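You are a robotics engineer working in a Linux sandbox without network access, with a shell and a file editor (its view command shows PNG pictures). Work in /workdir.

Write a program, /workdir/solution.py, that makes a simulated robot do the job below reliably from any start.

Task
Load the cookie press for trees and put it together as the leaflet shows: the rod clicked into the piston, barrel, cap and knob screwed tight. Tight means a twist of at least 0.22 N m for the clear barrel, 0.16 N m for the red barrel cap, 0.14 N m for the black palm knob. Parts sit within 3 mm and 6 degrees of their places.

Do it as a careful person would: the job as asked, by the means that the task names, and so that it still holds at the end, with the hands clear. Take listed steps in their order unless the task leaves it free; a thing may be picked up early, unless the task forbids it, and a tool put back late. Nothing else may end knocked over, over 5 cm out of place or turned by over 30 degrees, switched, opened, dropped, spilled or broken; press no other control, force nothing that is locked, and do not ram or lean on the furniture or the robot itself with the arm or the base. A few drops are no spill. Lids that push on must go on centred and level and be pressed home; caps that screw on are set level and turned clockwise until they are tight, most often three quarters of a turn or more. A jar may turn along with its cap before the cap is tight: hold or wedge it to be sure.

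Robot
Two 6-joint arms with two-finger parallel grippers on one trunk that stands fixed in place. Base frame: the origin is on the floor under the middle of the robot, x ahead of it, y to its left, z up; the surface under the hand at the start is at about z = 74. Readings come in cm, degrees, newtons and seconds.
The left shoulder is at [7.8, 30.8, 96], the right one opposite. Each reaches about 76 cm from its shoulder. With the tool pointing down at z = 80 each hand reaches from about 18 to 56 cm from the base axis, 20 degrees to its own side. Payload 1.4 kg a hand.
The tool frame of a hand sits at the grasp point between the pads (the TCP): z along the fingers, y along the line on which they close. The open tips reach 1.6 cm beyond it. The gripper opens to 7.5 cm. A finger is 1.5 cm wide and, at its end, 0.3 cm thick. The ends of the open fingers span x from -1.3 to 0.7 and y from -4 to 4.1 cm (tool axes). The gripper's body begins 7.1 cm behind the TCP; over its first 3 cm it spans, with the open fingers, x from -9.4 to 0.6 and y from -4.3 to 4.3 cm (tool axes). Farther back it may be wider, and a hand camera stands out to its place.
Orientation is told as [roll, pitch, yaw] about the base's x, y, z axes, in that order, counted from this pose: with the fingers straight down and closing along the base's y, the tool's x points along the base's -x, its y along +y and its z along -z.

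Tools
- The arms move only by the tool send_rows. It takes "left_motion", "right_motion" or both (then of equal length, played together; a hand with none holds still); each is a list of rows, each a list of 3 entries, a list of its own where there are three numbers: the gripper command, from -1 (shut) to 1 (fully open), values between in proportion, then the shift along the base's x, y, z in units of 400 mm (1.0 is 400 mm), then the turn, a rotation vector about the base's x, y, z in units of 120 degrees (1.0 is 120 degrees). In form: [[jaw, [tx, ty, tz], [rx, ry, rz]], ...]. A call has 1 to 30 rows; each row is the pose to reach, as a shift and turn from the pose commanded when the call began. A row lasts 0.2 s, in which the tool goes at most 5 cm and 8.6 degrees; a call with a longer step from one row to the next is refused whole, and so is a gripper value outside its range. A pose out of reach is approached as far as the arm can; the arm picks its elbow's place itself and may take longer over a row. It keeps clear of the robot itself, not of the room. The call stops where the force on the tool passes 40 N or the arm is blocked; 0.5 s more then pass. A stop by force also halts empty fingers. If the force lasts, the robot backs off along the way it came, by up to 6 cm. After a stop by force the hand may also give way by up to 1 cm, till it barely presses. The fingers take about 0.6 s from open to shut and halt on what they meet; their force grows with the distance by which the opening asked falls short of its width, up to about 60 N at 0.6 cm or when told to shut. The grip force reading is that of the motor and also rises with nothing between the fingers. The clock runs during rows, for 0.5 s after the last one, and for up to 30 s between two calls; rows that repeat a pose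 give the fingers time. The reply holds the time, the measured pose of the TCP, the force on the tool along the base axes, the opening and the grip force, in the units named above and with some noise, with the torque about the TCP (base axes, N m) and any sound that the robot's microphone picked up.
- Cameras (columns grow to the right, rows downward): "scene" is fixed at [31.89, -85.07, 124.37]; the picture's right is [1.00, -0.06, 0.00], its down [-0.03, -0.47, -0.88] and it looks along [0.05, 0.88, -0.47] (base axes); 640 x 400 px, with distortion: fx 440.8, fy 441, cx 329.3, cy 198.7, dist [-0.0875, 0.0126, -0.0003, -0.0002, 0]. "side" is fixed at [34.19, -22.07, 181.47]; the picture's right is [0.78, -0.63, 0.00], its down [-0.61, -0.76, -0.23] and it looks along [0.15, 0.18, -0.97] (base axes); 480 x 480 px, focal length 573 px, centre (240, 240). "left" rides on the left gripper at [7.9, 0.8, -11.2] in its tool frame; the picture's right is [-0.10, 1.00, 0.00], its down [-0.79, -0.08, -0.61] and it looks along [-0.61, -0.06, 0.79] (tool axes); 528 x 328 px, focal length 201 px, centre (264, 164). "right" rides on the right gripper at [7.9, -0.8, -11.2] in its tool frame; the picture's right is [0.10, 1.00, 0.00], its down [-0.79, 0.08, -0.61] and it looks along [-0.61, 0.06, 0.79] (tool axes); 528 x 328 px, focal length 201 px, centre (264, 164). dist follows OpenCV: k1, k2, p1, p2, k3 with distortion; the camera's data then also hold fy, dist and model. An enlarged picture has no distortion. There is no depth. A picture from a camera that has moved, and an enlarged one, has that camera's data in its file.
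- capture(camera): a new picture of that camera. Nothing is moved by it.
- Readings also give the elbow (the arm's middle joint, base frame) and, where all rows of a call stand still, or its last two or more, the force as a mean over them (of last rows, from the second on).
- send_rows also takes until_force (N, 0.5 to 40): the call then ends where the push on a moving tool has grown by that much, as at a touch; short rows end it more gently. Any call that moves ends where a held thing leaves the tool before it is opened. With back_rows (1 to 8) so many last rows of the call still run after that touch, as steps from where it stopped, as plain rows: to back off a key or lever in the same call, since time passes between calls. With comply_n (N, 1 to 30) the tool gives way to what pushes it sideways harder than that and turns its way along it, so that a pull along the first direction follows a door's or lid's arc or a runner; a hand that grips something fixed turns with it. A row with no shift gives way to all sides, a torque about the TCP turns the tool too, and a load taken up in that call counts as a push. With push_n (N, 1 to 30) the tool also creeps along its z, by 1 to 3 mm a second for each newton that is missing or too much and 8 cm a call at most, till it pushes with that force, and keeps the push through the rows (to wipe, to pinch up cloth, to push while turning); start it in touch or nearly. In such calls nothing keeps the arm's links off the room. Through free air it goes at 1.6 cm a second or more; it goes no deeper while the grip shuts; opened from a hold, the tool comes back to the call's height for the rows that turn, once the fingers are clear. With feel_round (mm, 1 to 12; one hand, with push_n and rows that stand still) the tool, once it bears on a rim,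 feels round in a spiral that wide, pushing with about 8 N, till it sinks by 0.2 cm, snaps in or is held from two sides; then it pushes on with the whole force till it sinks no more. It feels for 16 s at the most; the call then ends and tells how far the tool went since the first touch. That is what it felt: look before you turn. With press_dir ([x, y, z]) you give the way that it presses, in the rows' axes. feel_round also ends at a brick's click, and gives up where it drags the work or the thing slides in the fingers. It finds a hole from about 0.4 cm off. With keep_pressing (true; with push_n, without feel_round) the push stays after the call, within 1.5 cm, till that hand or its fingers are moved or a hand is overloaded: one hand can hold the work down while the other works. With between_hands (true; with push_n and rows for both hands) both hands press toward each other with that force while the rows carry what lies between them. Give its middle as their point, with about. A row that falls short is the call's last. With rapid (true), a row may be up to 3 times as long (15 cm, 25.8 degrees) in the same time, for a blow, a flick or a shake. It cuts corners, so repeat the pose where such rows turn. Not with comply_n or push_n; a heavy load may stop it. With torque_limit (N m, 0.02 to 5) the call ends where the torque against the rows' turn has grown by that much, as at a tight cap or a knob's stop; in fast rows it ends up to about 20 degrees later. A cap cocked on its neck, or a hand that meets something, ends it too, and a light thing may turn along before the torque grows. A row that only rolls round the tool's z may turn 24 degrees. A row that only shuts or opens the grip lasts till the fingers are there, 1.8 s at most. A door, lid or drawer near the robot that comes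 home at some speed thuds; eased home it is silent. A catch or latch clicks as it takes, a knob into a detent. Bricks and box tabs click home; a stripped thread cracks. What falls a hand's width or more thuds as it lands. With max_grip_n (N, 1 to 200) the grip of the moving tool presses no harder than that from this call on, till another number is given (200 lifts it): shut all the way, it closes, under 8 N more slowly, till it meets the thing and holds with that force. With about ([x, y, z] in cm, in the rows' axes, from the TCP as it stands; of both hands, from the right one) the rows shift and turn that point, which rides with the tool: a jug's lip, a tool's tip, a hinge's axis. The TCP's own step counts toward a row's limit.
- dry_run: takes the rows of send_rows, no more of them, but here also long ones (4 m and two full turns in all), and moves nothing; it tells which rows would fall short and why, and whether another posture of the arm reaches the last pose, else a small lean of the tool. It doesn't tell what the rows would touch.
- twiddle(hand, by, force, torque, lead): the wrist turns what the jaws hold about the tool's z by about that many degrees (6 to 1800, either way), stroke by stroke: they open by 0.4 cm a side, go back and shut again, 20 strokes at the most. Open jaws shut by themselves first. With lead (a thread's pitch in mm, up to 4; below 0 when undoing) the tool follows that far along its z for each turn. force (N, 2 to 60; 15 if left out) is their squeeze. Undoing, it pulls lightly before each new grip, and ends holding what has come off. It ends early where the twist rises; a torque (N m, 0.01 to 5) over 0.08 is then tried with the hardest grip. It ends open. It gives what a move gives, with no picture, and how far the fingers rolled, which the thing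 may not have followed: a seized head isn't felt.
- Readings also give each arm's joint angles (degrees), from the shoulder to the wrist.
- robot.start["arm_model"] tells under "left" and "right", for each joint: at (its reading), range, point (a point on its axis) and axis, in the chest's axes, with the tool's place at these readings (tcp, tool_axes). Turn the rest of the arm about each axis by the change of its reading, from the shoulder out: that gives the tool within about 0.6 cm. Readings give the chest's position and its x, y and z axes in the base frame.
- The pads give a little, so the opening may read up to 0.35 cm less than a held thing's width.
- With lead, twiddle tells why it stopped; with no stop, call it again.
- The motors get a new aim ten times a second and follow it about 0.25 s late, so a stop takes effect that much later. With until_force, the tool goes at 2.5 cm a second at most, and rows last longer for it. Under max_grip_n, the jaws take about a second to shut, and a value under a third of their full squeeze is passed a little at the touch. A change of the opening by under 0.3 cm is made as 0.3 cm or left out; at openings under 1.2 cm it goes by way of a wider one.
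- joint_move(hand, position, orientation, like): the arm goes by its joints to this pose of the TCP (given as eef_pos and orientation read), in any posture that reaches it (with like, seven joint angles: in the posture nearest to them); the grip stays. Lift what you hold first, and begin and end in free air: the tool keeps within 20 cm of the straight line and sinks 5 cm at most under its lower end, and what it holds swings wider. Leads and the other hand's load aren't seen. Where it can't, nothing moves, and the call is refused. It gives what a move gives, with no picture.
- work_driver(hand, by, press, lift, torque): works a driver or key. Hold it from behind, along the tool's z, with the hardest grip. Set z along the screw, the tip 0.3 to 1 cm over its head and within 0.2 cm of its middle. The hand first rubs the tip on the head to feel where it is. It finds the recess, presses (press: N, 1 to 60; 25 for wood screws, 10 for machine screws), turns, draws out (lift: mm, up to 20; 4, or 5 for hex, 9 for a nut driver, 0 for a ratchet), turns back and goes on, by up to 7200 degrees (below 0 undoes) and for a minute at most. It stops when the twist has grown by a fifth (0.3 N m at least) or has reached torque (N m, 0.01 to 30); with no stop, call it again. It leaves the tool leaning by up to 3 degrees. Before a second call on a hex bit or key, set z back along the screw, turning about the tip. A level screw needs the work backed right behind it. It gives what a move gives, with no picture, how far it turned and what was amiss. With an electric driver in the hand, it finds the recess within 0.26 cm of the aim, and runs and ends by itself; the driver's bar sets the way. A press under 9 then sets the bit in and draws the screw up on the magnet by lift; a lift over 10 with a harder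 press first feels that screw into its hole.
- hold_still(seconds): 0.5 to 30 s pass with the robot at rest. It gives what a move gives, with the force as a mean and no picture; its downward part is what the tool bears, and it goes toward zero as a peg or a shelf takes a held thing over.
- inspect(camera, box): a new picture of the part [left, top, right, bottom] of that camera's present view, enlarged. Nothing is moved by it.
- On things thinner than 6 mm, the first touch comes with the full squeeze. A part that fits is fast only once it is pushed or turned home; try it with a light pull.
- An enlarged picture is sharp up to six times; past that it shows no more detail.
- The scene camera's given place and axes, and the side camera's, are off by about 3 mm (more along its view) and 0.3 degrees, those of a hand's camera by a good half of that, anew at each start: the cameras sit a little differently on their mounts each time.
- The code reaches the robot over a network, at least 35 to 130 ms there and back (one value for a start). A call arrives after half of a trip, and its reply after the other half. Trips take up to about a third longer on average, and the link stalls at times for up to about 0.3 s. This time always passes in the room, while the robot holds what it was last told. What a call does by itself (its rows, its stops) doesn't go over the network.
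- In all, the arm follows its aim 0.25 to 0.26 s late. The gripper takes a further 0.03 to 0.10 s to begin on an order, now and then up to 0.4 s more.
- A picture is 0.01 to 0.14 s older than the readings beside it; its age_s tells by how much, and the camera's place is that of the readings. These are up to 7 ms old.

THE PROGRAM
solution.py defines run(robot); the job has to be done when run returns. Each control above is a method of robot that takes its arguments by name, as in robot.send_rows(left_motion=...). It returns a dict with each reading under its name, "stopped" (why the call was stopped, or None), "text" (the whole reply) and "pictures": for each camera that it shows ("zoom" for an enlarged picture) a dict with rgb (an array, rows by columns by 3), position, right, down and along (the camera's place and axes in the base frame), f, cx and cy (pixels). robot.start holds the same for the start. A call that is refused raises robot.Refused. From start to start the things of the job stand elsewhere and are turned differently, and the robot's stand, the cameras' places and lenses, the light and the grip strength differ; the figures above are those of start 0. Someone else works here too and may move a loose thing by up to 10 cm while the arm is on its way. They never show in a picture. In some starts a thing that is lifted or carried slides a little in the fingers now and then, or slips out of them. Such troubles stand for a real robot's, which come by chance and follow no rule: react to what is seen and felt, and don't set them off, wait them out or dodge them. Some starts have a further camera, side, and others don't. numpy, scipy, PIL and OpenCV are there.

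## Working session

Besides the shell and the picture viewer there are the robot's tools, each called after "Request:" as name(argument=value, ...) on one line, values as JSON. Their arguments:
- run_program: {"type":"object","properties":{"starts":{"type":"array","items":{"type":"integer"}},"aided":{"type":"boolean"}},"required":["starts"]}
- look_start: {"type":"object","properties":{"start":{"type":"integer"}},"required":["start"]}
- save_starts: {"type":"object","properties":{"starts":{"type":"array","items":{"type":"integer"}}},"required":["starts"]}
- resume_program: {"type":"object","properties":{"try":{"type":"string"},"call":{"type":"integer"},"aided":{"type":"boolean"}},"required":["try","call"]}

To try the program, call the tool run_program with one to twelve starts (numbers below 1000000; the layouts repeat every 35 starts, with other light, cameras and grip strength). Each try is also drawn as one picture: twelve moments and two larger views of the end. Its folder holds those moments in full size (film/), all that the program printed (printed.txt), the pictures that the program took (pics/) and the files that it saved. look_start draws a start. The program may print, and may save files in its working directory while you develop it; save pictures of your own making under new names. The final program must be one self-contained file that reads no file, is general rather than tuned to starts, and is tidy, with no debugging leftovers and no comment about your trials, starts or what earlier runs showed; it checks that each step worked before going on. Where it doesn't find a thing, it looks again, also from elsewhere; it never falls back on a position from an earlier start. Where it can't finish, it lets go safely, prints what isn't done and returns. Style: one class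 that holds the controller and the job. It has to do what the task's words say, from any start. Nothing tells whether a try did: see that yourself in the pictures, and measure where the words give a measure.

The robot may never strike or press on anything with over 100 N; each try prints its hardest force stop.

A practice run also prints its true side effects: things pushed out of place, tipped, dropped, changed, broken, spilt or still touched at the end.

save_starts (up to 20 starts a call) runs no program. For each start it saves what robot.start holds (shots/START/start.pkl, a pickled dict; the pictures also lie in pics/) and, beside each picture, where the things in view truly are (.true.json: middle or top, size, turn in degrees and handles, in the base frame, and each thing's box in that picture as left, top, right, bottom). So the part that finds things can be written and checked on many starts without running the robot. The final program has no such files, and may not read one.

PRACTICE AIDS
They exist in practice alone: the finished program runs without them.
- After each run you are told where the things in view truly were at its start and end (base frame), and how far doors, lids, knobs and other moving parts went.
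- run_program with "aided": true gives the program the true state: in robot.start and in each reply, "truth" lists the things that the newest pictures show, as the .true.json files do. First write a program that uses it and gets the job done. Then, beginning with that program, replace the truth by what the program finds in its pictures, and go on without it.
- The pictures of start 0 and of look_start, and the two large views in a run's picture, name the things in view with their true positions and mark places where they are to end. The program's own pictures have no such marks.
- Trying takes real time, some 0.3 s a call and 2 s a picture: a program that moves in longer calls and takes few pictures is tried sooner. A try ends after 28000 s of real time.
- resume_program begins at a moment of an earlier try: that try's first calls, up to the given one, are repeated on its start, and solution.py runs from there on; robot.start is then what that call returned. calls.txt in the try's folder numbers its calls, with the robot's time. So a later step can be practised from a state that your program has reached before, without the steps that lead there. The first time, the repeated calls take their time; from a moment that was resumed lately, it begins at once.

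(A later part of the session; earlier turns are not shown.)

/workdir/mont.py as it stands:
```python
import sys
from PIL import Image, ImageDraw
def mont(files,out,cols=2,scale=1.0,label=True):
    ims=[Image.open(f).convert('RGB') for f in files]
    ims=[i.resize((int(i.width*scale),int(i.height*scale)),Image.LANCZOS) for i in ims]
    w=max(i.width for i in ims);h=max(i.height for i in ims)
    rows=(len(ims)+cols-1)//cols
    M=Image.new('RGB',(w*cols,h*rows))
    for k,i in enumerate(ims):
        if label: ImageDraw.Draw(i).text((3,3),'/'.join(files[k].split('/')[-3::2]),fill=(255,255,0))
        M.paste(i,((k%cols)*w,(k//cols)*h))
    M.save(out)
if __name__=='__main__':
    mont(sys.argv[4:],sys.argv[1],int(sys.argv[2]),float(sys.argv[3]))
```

View /workdir/v/d.png

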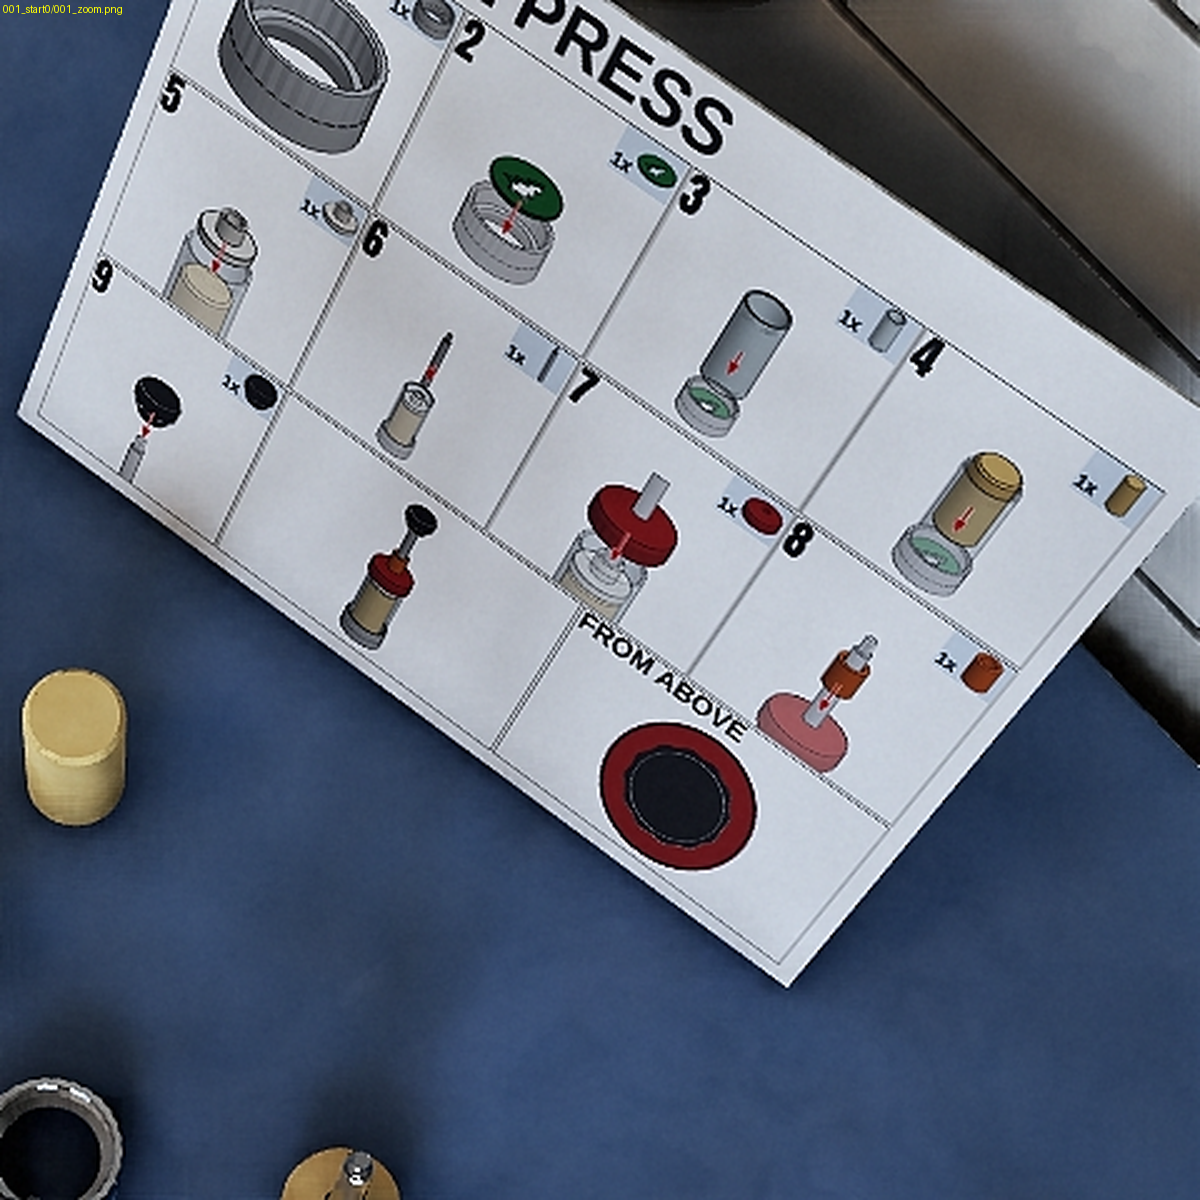

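View /workdir/v/a.png

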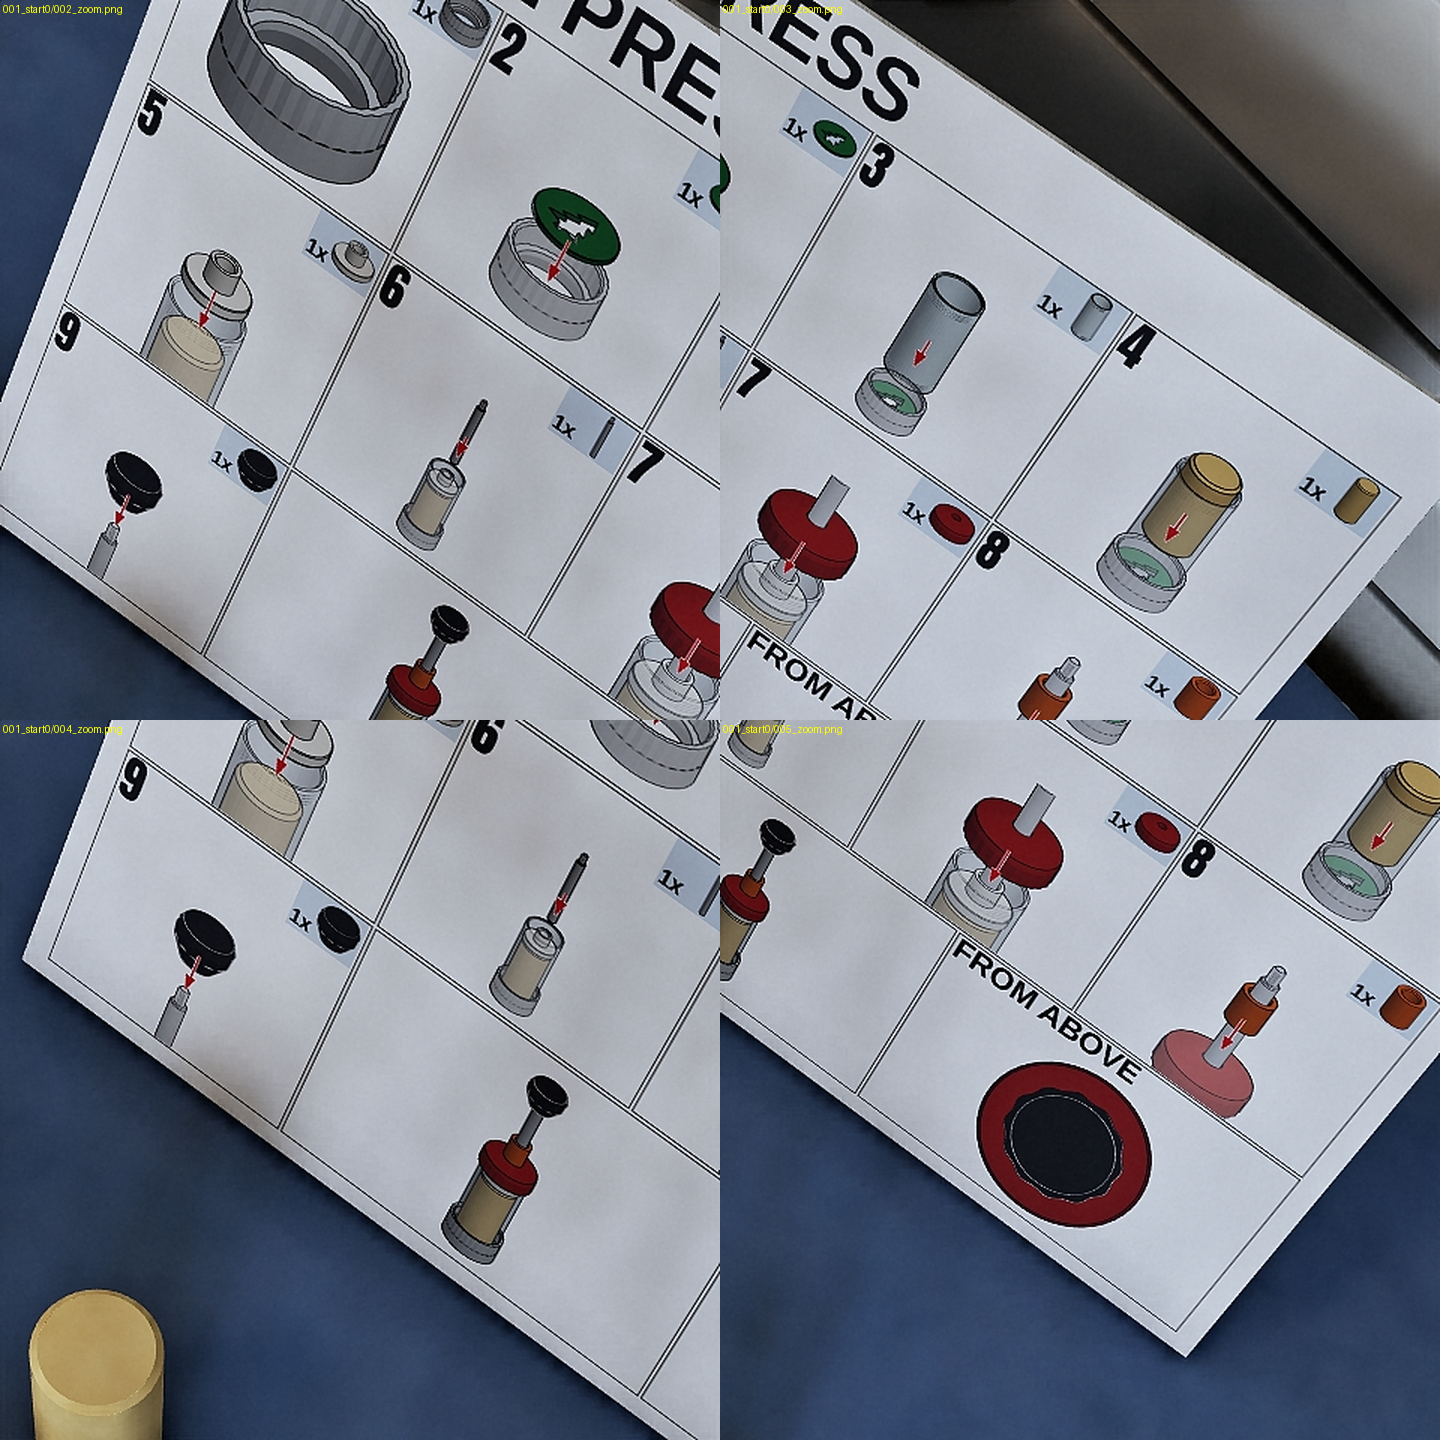

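View /workdir/v/b.png

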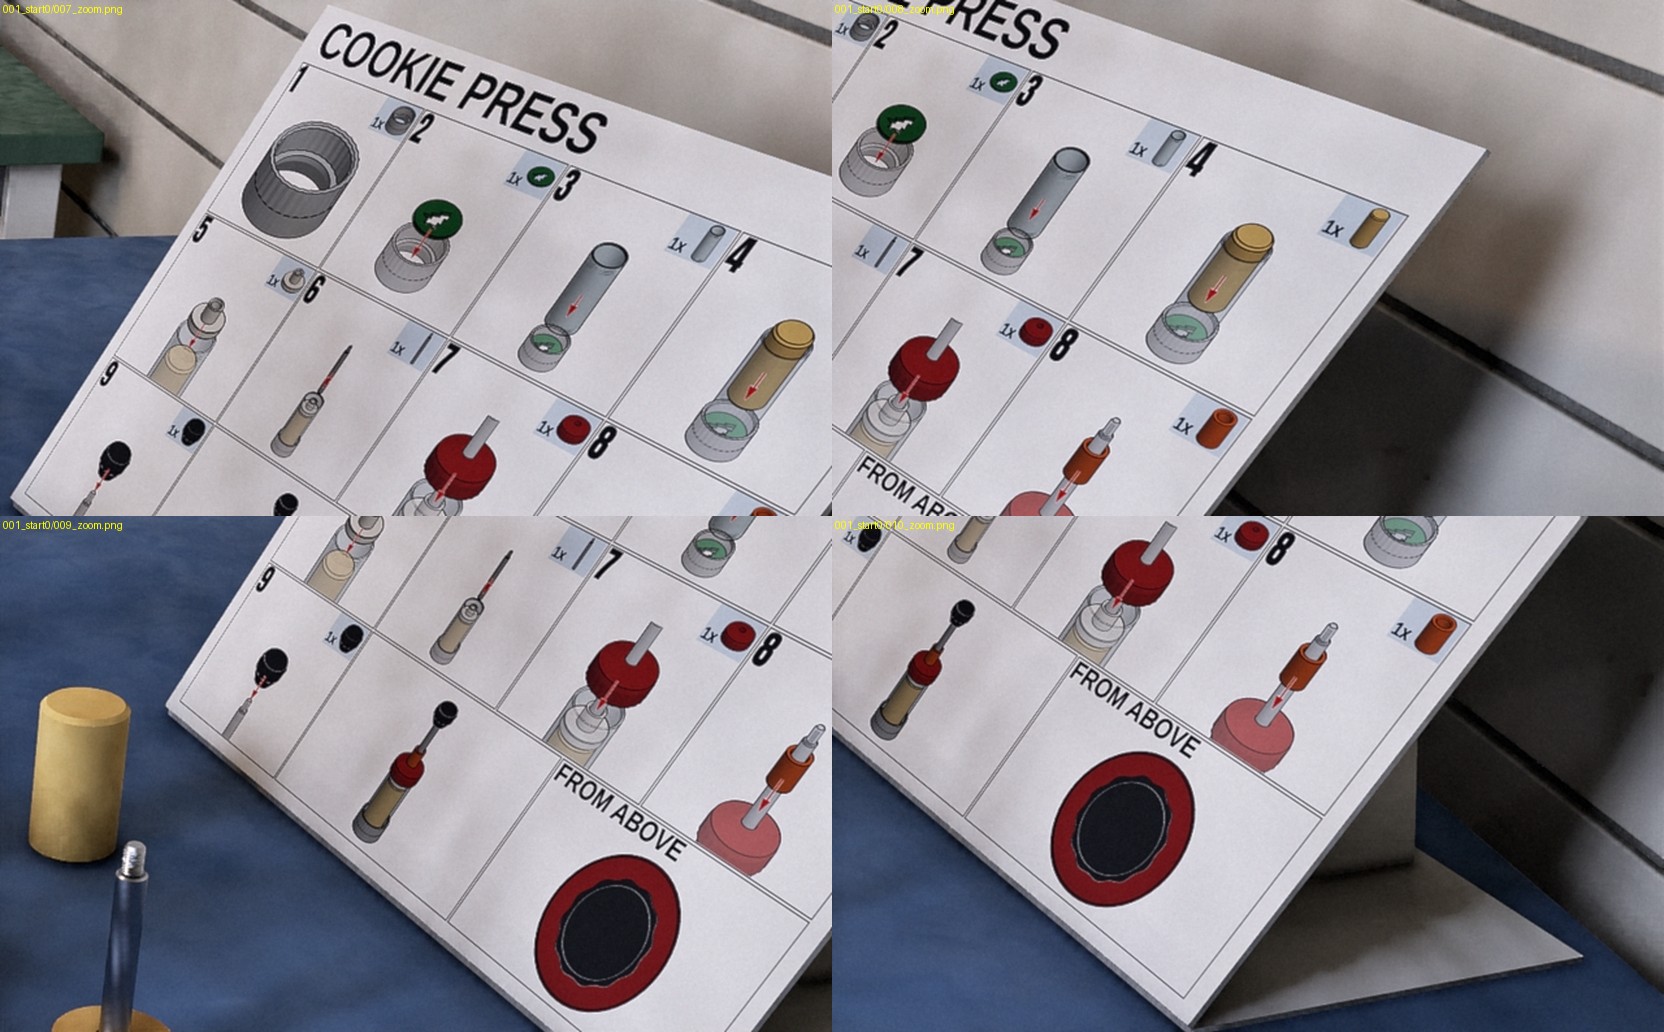

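View /workdir/v/c.png

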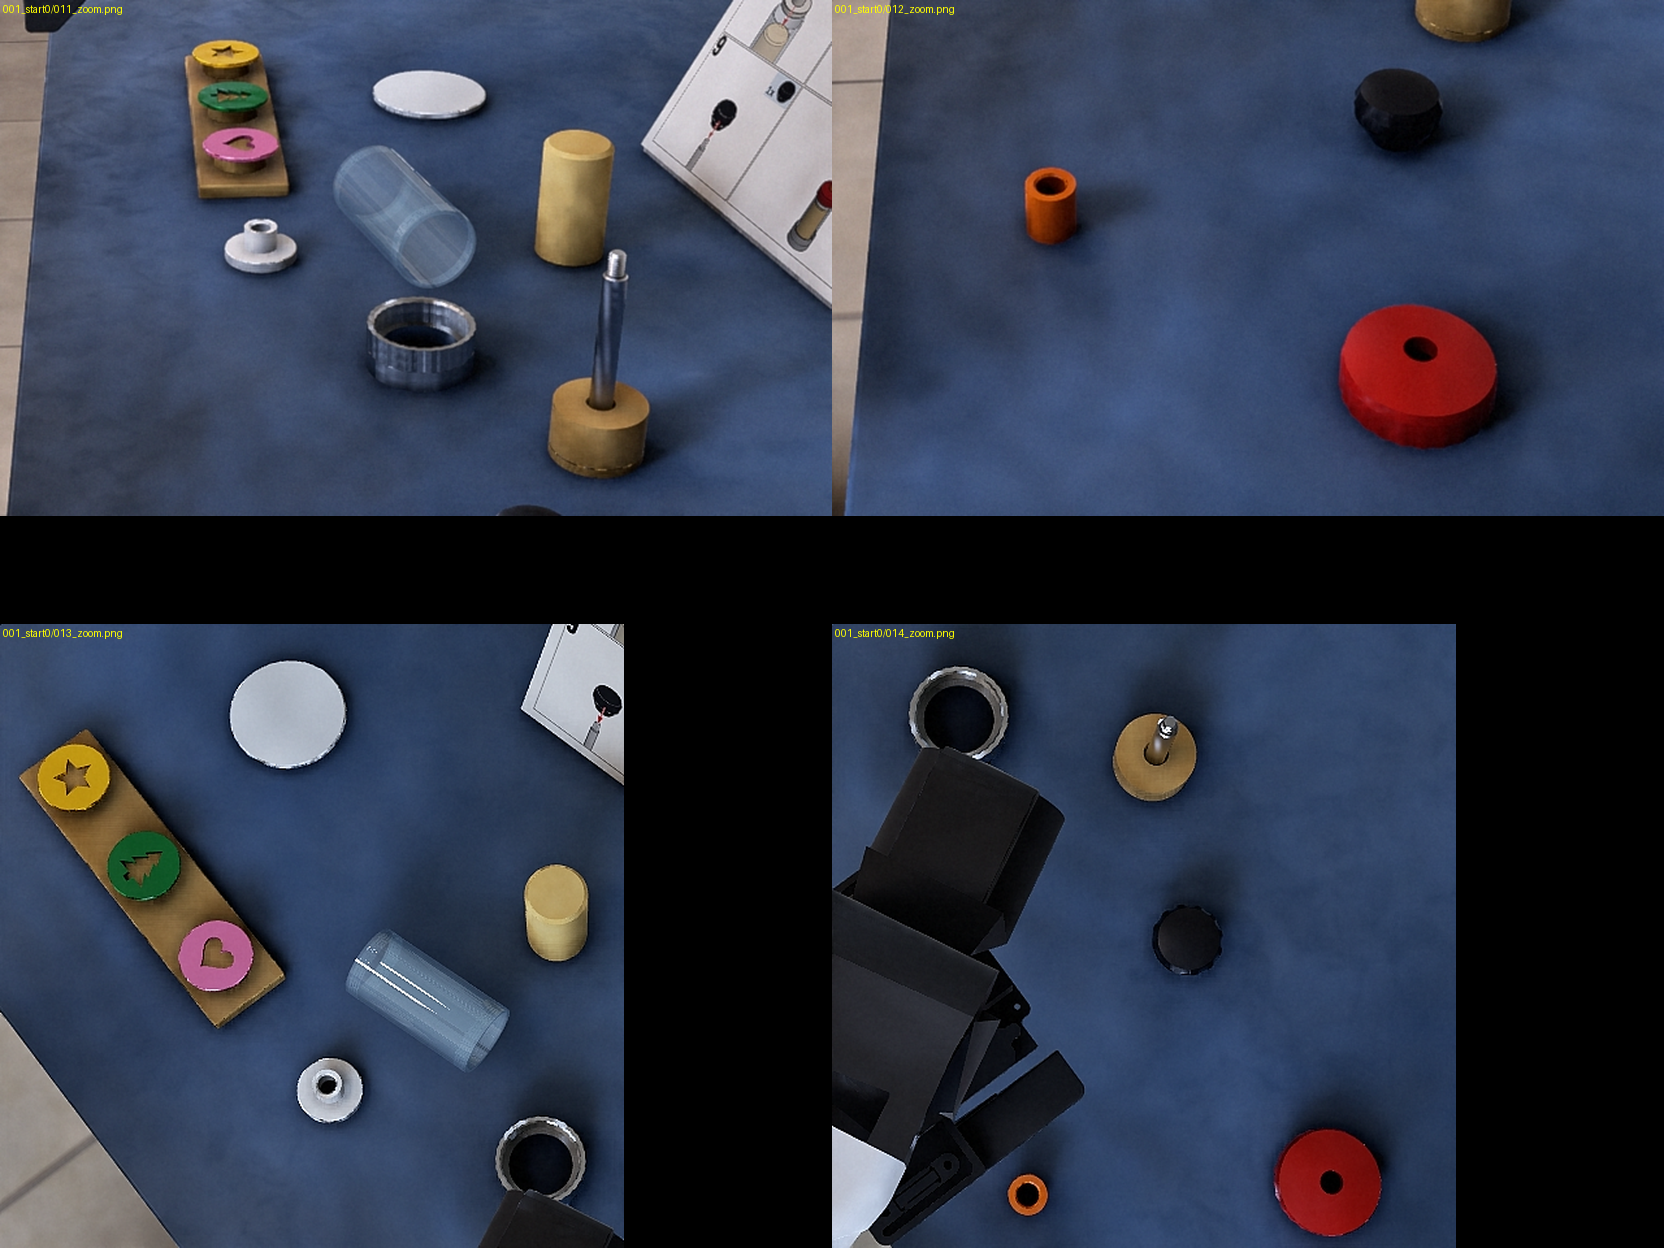

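Request:
save_starts(starts=[20,21,22,23,24,25,26,27,28,29,30,31,32,33,34])

```text
shots/20: start.pkl, pics/000_scene.true.json, pics/000_right.true.json, pics/000_left.true.json, pics/000_side.true.json
shots/21: start.pkl, pics/000_scene.true.json, pics/000_right.true.json, pics/000_left.true.json, pics/000_side.true.json
shots/22: start.pkl, pics/000_scene.true.json, pics/000_right.true.json, pics/000_left.true.json, pics/000_side.true.json
shots/23: start.pkl, pics/000_scene.true.json, pics/000_right.true.json, pics/000_left.true.json, pics/000_side.true.json
shots/24: start.pkl, pics/000_scene.true.json, pics/000_right.true.json, pics/000_left.true.json, pics/000_side.true.json
shots/25: start.pkl, pics/000_scene.true.json, pics/000_right.true.json, pics/000_left.true.json, pics/000_side.true.json
shots/26: start.pkl, pics/000_scene.true.json, pics/000_right.true.json, pics/000_left.true.json, pics/000_side.true.json
shots/27: start.pkl, pics/000_scene.true.json, pics/000_right.true.json, pics/000_left.true.json, pics/000_side.true.json
shots/28: start.pkl, pics/000_scene.true.json, pics/000_right.true.json, pics/000_left.true.json, pics/000_side.true.json
shots/29: start.pkl, pics/000_scene.true.json, pics/000_right.true.json, pics/000_left.true.json, pics/000_side.true.json
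shots/30: start.pkl, pics/000_scene.true.json, pics/000_right.true.json, pics/000_left.true.json, pics/000_side.true.json
shots/31: start.pkl, pics/000_scene.true.json, pics/000_right.true.json, pics/000_left.true.json, pics/000_side.true.json
shots/32: start.pkl, pics/000_scene.true.json, pics/000_right.true.json, pics/000_left.true.json, pics/000_side.true.json
shots/33: start.pkl, pics/000_scene.true.json, pics/000_right.true.json, pics/000_left.true.json, pics/000_side.true.json
shots/34: start.pkl, pics/000_scene.true.json, pics/000_right.true.json, pics/000_left.true.json, pics/000_side.true.json
```

```bash
cd /workdir; python3 - <<'E'
import pickle,json,glob,numpy as np
for s in range(35):
    try: d=pickle.load(open(f'shots/{s}/start.pkl','rb'))
    except Exception as e: print(s,e); continue
    T={}
    for f in glob.glob(f'shots/{s}/pics/*.true.json'):
        for t in json.load(open(f))['things']: T[t['name']]=t
    print(s,list(d['pictures']),d['left_eef_pos'],d['right_eef_pos'],d['chest position'], d['pictures']['scene']['position'], d['pictures']['scene']['along'], d['pictures']['scene']['f'],d['pictures']['scene']['rgb'].shape,d['pictures']['left']['rgb'].shape,d['pictures']['left']['f'])
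    print('   ',' | '.join(f"{n.split()[-1] if 'disc' not in n else n[:12]} {t['centre'][0]:.0f},{t['centre'][1]:.0f}"+(f" y{t['yaw']:.0f} t{t['tilt']}" if t['tilt'] else '') for n,t in sorted(T.items())))
E
```

```text
0 ['scene', 'right', 'left', 'side'] [28.93, 42.2, 95.93] [28.57, -17.22, 102.58] [-0.02, 0.0, 96.01] [ 31.89 -85.07 124.37] [ 0.0541  0.8796 -0.4727] 440.8 (400, 640, 3) (328, 528, 3) 201.4
    knob 49,-22 | barrel 48,11 y106 t90 | log 59,10 | ring 47,-3 | green tree d 39,31 | collar 33,-27 | pink heart d 39,22 | cap 47,-37 | rod 55,-12 | coaster 54,35 | piston 40,10 | yellow star  39,40
1 ['scene', 'right', 'left', 'side'] [26.91, 4.72, 96.27] [31.46, -23.85, 96.25] [0.01, 0.01, 95.99] [ 24.02  75.75 106.33] [ 0.2804 -0.9253 -0.2554] 469.7 (400, 640, 3) (328, 528, 3) 201.4
    knob 36,-25 | barrel 46,13 y66 t90 | log 55,12 | ring 42,-8 | green tree d 34,26 | collar 45,-22 | pink heart d 34,18 | cap 30,-40 | rod 50,-17 | coaster 49,30 | piston 33,2 | yellow star  34,34
2 ['scene', 'right', 'left', 'side'] [31.29, 36.25, 94.98] [30.9, -30.68, 100.04] [-0.01, -0.03, 96.0] [ 22.06 -97.13 110.37] [ 0.2548  0.9154 -0.3116] 456.0 (400, 640, 3) (328, 528, 3) 201.4
    knob 36,-50 | barrel 39,1 y-14 t90 | log 56,-14 | ring 47,-18 | green tree d 34,15 | collar 46,-7 | pink heart d 34,8 | cap 46,-47 | rod 50,-27 | coaster 49,20 | piston 34,-24 | yellow star  34,24
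3 ['scene', 'right', 'left', 'side'] [25.92, 46.64, 96.17] [31.65, -10.78, 96.24] [-0.01, 0.01, 96.0] [ 80.53  86.19 115.72] [-0.4904 -0.7896 -0.3688] 446.7 (400, 640, 3) (328, 528, 3) 201.4
    knob 40,10 | barrel 31,40 y-46 t90 | log 45,35 y61 t81 | ring 60,-13 | green tree d 39,40 | collar 50,-14 | pink heart d 34,30 y-107 t14 | cap 46,-35 | rod 55,-2 | coaster 54,38 | piston 52,14 | yellow star  39,50
4 ['scene', 'right', 'left', 'side'] [31.0, 12.64, 96.25] [30.36, -13.36, 96.2] [-0.01, 0.01, 96.0] [ 13.42  90.41 127.72] [ 0.2306 -0.8621 -0.4513] 501.0 (400, 640, 3) (328, 528, 3) 201.4
    knob 57,-20 | barrel 37,4 y31 t90 | log 50,41 | ring 25,6 | green tree d 34,26 | collar 56,-4 | pink heart d 34,18 | cap 30,-14 | rod 50,-17 | coaster 49,30 | piston 47,6 | yellow star  34,34
5 ['scene', 'right', 'left', 'side'] [27.19, 0.94, 96.22] [30.14, -25.45, 102.96] [-0.01, 0.01, 96.0] [  5.96 -79.86 104.92] [ 0.3064  0.9271 -0.216 ] 488.5 (400, 640, 3) (328, 528, 3) 201.4
    knob 30,-32 | barrel 47,4 y77 t90 | log 26,5 | ring 30,-14 | green tree d 34,26 | collar 47,-10 | pink heart d 34,18 | cap 41,-25 | rod 50,-17 | coaster 49,30 | piston 27,-24 | yellow star  34,34
6 ['scene', 'right', 'left', 'side'] [35.45, 27.26, 96.21] [31.42, -10.96, 96.2] [0.01, 0.0, 95.99] [ 64.82 -61.37 126.7 ] [-0.174   0.853  -0.4921] 434.7 (400, 640, 3) (328, 528, 3) 201.4
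    knob 52,-16 | barrel 31,40 y-76 t90 | log 43,21 | ring 59,27 | green tree d 39,41 | collar 57,-8 | pink heart d 39,32 | cap 35,-9 | rod 55,-2 | coaster 54,45 | piston 54,13 | yellow star  39,50
7 ['scene', 'right', 'left', 'side'] [27.95, 43.59, 95.98] [34.43, -19.2, 96.21] [-0.0, -0.01, 96.0] [  6.12 -70.49 113.65] [ 0.4142  0.8513 -0.3221] 501.0 (400, 640, 3) (328, 528, 3) 201.4
    knob 47,-28 | barrel 35,9 y90 t90 | log 66,18 | ring 32,-3 | green tree d 39,36 | collar 46,-11 | pink heart d 39,28 | cap 54,0 | rod 55,-7 | coaster 54,40 | piston 56,15 | yellow star  39,44
8 ['scene', 'right', 'left', 'side'] [27.06, 3.77, 98.54] [34.09, -19.94, 96.2] [0.0, 0.01, 96.0] [ -0.87  71.37 123.5 ] [ 0.3888 -0.8281 -0.4039] 501.0 (400, 640, 3) (328, 528, 3) 201.4
    knob 38,-15 | barrel 53,10 y148 t90 | log 43,3 | ring 56,-3 | green tree d 34,20 | collar 25,-10 | pink heart d 34,12 | cap 44,-7 | rod 50,-22 | coaster 49,25 | piston 31,-6 | yellow star  34,30
9 ['scene', 'right', 'left', 'side'] [27.14, 3.23, 96.32] [30.32, -25.19, 98.97] [-0.0, -0.0, 96.0] [ 12.23  67.34 115.69] [ 0.4758 -0.8061 -0.352 ] 501.0 (400, 640, 3) (328, 528, 3) 201.4
    knob 43,-52 | barrel 56,-5 y-80 t90 | log 70,21 | ring 35,5 | green tree d 44,21 | collar 52,-23 | pink heart d 44,12 | cap 60,-36 | rod 60,-22 | coaster 59,25 | piston 38,-10 | yellow star  44,30
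10 ['scene', 'right', 'left', 'side'] [31.51, 34.94, 95.93] [26.85, -32.22, 96.24] [-0.0, 0.01, 96.0] [  3.47 -85.24 117.07] [ 0.4606  0.801  -0.3825] 501.0 (400, 640, 3) (328, 528, 3) 201.4
    knob 46,-28 | barrel 36,2 y-1 t90 | log 50,3 | ring 33,-23 | green tree d 34,21 | collar 45,-44 | pink heart d 34,12 | cap 35,-39 | rod 50,-22 | coaster 49,25 | piston 56,-20 | yellow star  34,30
11 ['scene', 'right', 'left', 'side'] [32.26, 8.37, 96.21] [32.35, -22.8, 100.11] [0.0, 0.01, 96.01] [  6.21 -77.64 126.12] [ 0.3697  0.7996 -0.4732] 457.4 (400, 640, 3) (328, 528, 3) 201.4
    knob 46,-17 | barrel 30,-8 y-48 t90 | log 46,18 | ring 41,3 | green tree d 29,21 | leaflet 72,-2 | collar 36,-37 | pink heart d 29,12 | cap 22,-23 | rod 45,-22 | coaster 46,21 | piston 34,-28 | yellow star  29,30
12 ['scene', 'right', 'left', 'side'] [31.8, 10.47, 96.21] [31.99, -23.08, 101.99] [-0.0, 0.01, 96.0] [ 83.89  82.03 115.55] [-0.3482 -0.881  -0.3204] 501.0 (400, 640, 3) (328, 528, 3) 201.4
    knob 30,-12 | barrel 71,-4 y-82 t90 | log 64,28 | ring 42,-2 | green tree d 64,16 | collar 41,-27 | pink heart d 58,10 | cap 27,-32 | rod 44,-26 | piston 59,-14 | yellow star  70,22
13 ['scene', 'right', 'left', 'side'] [27.27, 2.06, 96.32] [31.53, -23.8, 96.25] [-0.01, -0.01, 96.02] [ 15.71 -89.75 121.25] [ 0.2393  0.8683 -0.4346] 501.0 (400, 640, 3) (328, 528, 3) 201.4
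    knob 53,-14 | barrel 50,8 y-179 t90 | log 63,22 | ring 40,-8 | green tree d 34,20 | collar 30,-39 | pink heart d 34,12 | cap 46,-30 | rod 50,-22 | coaster 49,25 | piston 28,3 | yellow star  34,30
14 ['scene', 'right', 'left', 'side'] [26.77, 5.15, 96.3] [29.09, -26.64, 102.71] [0.01, -0.01, 96.0] [ 23.24 -89.49 106.7 ] [ 0.2464  0.9364 -0.2497] 501.0 (400, 640, 3) (328, 528, 3) 201.4
    knob 60,-31 | barrel 51,-3 y164 t90 | log 62,27 y-73 t90 | ring 39,-14 | green tree d 40,21 | collar 49,-24 | pink heart d 39,12 | cap 59,-38 | rod 55,-22 | coaster 52,25 | piston 38,-36 | yellow star  39,30
15 ['scene', 'right', 'left', 'side'] [32.05, 9.51, 96.23] [29.83, -25.81, 96.25] [0.02, 0.01, 96.0] [ 15.8   73.02 107.84] [ 0.3097 -0.9134 -0.2642] 483.6 (400, 640, 3) (328, 528, 3) 201.4
    knob 24,-4 | barrel 36,-9 y-119 t90 | log 57,9 | ring 51,-4 | green tree d 29,21 | leaflet 72,-8 | collar 37,-32 | pink heart d 29,12 | cap 39,-24 | rod 45,-22 | coaster 44,25 | piston 40,11 | yellow star  29,30
16 ['scene', 'right', 'left', 'side'] [26.78, 5.68, 96.27] [35.83, -22.22, 96.22] [-0.0, -0.0, 96.0] [ 12.23  75.95 106.1 ] [ 0.3778 -0.901  -0.2132] 501.0 (400, 640, 3) (328, 528, 3) 201.4
    knob 35,-18 | barrel 36,-6 y-68 t90 | log 42,10 | ring 51,15 | green tree d 34,21 | leaflet 68,9 | collar 32,-46 | pink heart d 34,12 | cap 47,-11 | rod 50,-22 | coaster 49,25 | piston 40,-28 | yellow star  34,30
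17 ['scene', 'right', 'left', 'side'] [26.65, 5.75, 96.3] [31.56, -23.7, 101.74] [-0.02, -0.0, 96.0] [ 1.0000e-01 -7.5920e+01  1.1263e+02] [ 0.5016  0.8097 -0.3046] 501.0 (400, 640, 3) (328, 528, 3) 201.4
    knob 34,-10 | barrel 59,30 y117 t90 | log 44,20 | ring 32,-26 | green tree d 34,31 | collar 42,-12 | pink heart d 34,22 | cap 28,5 | rod 50,-12 | coaster 49,35 | piston 38,5 | yellow star  34,40
18 ['scene', 'right', 'left', 'side'] [26.57, 6.92, 98.28] [28.92, -16.54, 100.46] [-0.0, 0.0, 96.02] [  9.59  62.44 119.14] [ 0.3944 -0.8131 -0.4281] 447.0 (400, 640, 3) (328, 528, 3) 201.4
    knob 35,-31 | barrel 48,-10 y72 t90 | log 53,12 | ring 44,2 | green tree d 34,21 | collar 58,-14 | pink heart d 34,12 | cap 30,-21 | rod 50,-22 | coaster 49,25 | piston 26,-6 | yellow star  34,30
19 ['scene', 'right', 'left', 'side'] [31.87, 10.04, 96.25] [30.54, -13.3, 98.93] [-0.0, 0.01, 96.0] [ 30.85 -75.36 113.48] [ 0.1228  0.9288 -0.3497] 455.3 (400, 640, 3) (328, 528, 3) 201.4
    knob 35,-17 | barrel 50,17 y30 t90 | log 33,17 | ring 42,1 | green tree d 29,36 | collar 55,-6 | pink heart d 29,28 | cap 22,-23 | rod 45,-7 | coaster 44,40 | piston 22,-1 | yellow star  29,44
20 ['scene', 'right', 'left', 'side'] [25.61, 46.96, 98.55] [24.99, -10.77, 102.37] [0.02, 0.01, 96.0] [ 22.07 -78.78 120.51] [ 0.1621  0.898  -0.4089] 457.9 (400, 640, 3) (328, 528, 3) 201.4
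    knob 45,-16 | barrel 45,16 y-166 t90 | log 26,39 | ring 60,12 | green tree d 34,36 | collar 38,-30 | pink heart d 34,28 | cap 40,6 | rod 50,-7 | coaster 49,40 | piston 48,30 | yellow star  34,44
21 ['scene', 'right', 'left', 'side'] [29.67, 40.12, 96.0] [30.68, -24.82, 96.27] [-0.01, -0.01, 95.99] [ 91.03  76.19 109.75] [-0.5646 -0.7835 -0.2595] 501.0 (400, 640, 3) (328, 528, 3) 201.4
    knob 51,-23 | barrel 54,25 y-97 t90 | log 68,2 | ring 35,-23 | green tree d 64,22 | leaflet 66,-33 | collar 41,9 | pink heart d 58,17 | cap 55,7 | rod 45,-19 | piston 33,-3
22 ['scene', 'right', 'left', 'side'] [27.39, 2.19, 96.28] [30.6, -24.94, 102.05] [-0.01, -0.01, 95.99] [ 11.01 -93.73 117.62] [ 0.1999  0.9149 -0.3508] 501.0 (400, 640, 3) (328, 528, 3) 201.4
    knob 39,-23 | barrel 41,6 y162 t90 | log 54,21 | ring 22,-3 | green tree d 29,21 | collar 46,-42 | pink heart d 29,12 | cap 26,-25 | rod 45,-22 | coaster 44,25 | piston 56,-7 | yellow star  29,30
23 ['scene', 'right', 'left', 'side'] [30.07, 14.5, 98.79] [35.11, -18.06, 96.2] [-0.0, 0.01, 96.0] [ 16.35  67.02 124.53] [ 0.3532 -0.793  -0.4964] 453.0 (400, 640, 3) (328, 528, 3) 201.4
    knob 58,-1 | barrel 41,-6 y-12 t90 | log 52,20 | ring 53,10 | green tree d 39,26 | leaflet 78,-14 | collar 53,-26 | pink heart d 39,18 | cap 39,4 | rod 55,-17 | coaster 54,30 | piston 33,-27 | yellow star  39,34
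24 ['scene', 'right', 'left', 'side'] [29.4, 41.18, 98.36] [33.88, -20.28, 96.25] [0.0, 0.01, 96.01] [ 65.34 -73.06 120.7 ] [-0.348   0.8274 -0.4407] 501.0 (400, 640, 3) (328, 528, 3) 201.4
    knob 44,4 | barrel 22,-4 y-109 t90 | log 52,2 | ring 32,-10 | green tree d 29,26 | leaflet 74,-6 | collar 20,-22 | pink heart d 29,18 | cap 32,-24 | rod 45,-17 | coaster 44,30 | piston 30,8 | yellow star  29,34
25 ['scene', 'right', 'left', 'side'] [26.65, 6.17, 96.27] [32.7, -22.03, 100.7] [0.01, -0.0, 96.0] [  2.05  74.69 116.44] [ 0.5687 -0.7325 -0.3742] 486.3 (400, 640, 3) (328, 528, 3) 201.4
    knob 58,-19 | barrel 32,10 y58 t90 | log 59,17 | ring 46,-17 | green tree d 39,36 | collar 44,11 | pink heart d 39,28 | cap 36,-5 | rod 55,-7 | piston 37,-30 | yellow star  39,44
26 ['scene', 'right', 'left', 'side'] [32.22, 8.54, 96.15] [33.01, -21.42, 96.21] [0.03, 0.0, 96.0] [ 34.07 -86.28 106.19] [ 0.0129  0.9651 -0.2616] 498.7 (400, 640, 3) (328, 528, 3) 201.4
    knob 25,-7 | barrel 40,9 y132 t90 | log 38,21 | ring 35,-6 | green tree d 29,26 | leaflet 69,8 | collar 49,-14 | pink heart d 29,18 | cap 26,-33 | rod 45,-17 | coaster 44,30 | piston 45,-31 | yellow star  29,34
27 ['scene', 'right', 'left', 'side'] [25.8, 8.7, 101.31] [30.56, -13.79, 96.23] [0.01, 0.01, 96.0] [ -3.77  89.64 119.43] [ 0.4159 -0.836  -0.358 ] 496.2 (400, 640, 3) (328, 528, 3) 201.4
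    knob 41,-16 | barrel 50,15 y-16 t90 | log 57,42 | ring 23,3 | green tree d 29,36 | collar 26,-23 | pink heart d 29,28 | cap 45,2 | rod 45,-7 | piston 30,-8 | yellow star  29,44
28 ['scene', 'right', 'left', 'side'] [28.62, 42.72, 100.1] [32.8, -21.93, 98.56] [0.0, 0.0, 96.01] [  3.03 -71.   110.42] [ 0.3979  0.8658 -0.3035] 501.0 (400, 640, 3) (328, 528, 3) 201.4
    knob 48,2 | barrel 54,12 y161 t90 | log 40,13 | ring 30,-8 | green tree d 34,31 | collar 46,-29 | pink heart d 34,22 | cap 56,-20 | rod 50,-12 | coaster 49,35 | piston 32,-22 | yellow star  34,40
29 ['scene', 'right', 'left', 'side'] [30.22, 39.66, 96.29] [32.27, -22.85, 96.25] [-0.02, -0.0, 96.01] [ 71.57 -85.86 128.87] [-0.3533  0.793  -0.4963] 463.2 (400, 640, 3) (328, 528, 3) 201.4
    knob 35,-41 | barrel 38,-6 y86 t90 | log 50,12 | ring 46,-1 | green tree d 34,21 | collar 32,-28 | pink heart d 34,12 | cap 26,-47 | rod 50,-22 | coaster 49,25 | piston 49,-27 | yellow star  34,30
30 ['scene', 'right', 'left', 'side'] [26.87, 4.13, 96.23] [31.86, -23.29, 96.27] [-0.0, 0.01, 95.99] [ 17.96 106.58 120.28] [ 0.2409 -0.9312 -0.2736] 501.0 (400, 640, 3) (328, 528, 3) 201.4
    knob 40,-16 | barrel 54,10 y-19 t90 | log 30,8 | ring 53,-16 | green tree d 39,21 | collar 42,-25 | pink heart d 39,12 | cap 47,-37 | rod 55,-22 | coaster 54,25 | piston 39,-36 | yellow star  39,30
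31 ['scene', 'right', 'left', 'side'] [29.98, 14.67, 96.26] [30.82, -12.63, 98.53] [0.0, -0.0, 95.98] [ 32.44  85.58 115.01] [ 0.0718 -0.9344 -0.3489] 501.0 (400, 640, 3) (328, 528, 3) 201.4
    knob 41,-33 | barrel 50,-1 y147 t90 | log 47,36 | ring 52,22 | green tree d 39,31 | leaflet 71,-7 | collar 34,-23 | pink heart d 39,22 | cap 52,11 | rod 55,-12 | coaster 54,35 | piston 31,-7 | yellow star  39,40
32 ['scene', 'right', 'left', 'side'] [26.84, 4.7, 96.34] [33.76, -28.79, 96.24] [-0.02, -0.01, 96.0] [  4.06 -80.6  105.55] [ 0.4424  0.8744 -0.1991] 501.0 (400, 640, 3) (328, 528, 3) 201.4
    knob 44,-25 | barrel 41,4 y122 t90 | log 39,23 | ring 35,-16 | green tree d 29,31 | collar 30,-8 | pink heart d 29,22 | cap 30,7 | rod 45,-12 | coaster 44,35 | piston 51,-25 | yellow star  29,40
33 ['scene', 'right', 'left', 'side'] [27.2, 2.65, 96.3] [32.71, -22.09, 100.85] [-0.0, 0.02, 96.02] [ 28.89 108.11 111.  ] [ 0.1523 -0.9706 -0.1864] 501.0 (400, 640, 3) (328, 528, 3) 201.4
    knob 56,-9 | barrel 26,2 y-133 t90 | log 63,22 | ring 44,-20 | green tree d 34,16 | collar 52,-24 | pink heart d 34,8 | cap 42,-2 | rod 50,-27 | coaster 49,20 | piston 43,-39 | yellow star  34,24
34 ['scene', 'right', 'left', 'side'] [30.54, 38.38, 95.9] [28.71, -27.05, 99.9] [0.0, -0.0, 95.99] [-13.79 -83.92 118.84] [ 0.6144  0.685  -0.3915] 477.8 (400, 640, 3) (328, 528, 3) 201.4
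    knob 45,-6 | barrel 60,0 y89 t90 | log 52,4 | ring 42,-23 | green tree d 34,21 | collar 32,-28 | pink heart d 34,12 | cap 32,-52 | rod 50,-22 | coaster 49,25 | piston 51,-42 | yellow star  34,30
```

```bash
cd /workdir; python3 mont.py v/a.png 3 1 $(for i in 1 2 3 4 5 6 7 8 9 10 11 12; do echo shots/$i/pics/000_scene.png; done); python3 mont.py v/b.png 4 1 $(for i in 1 2 3 4 5 6 7 8 9 10 11 12; do echo shots/$i/pics/000_side.png; done)
```

```text
(no output)
```

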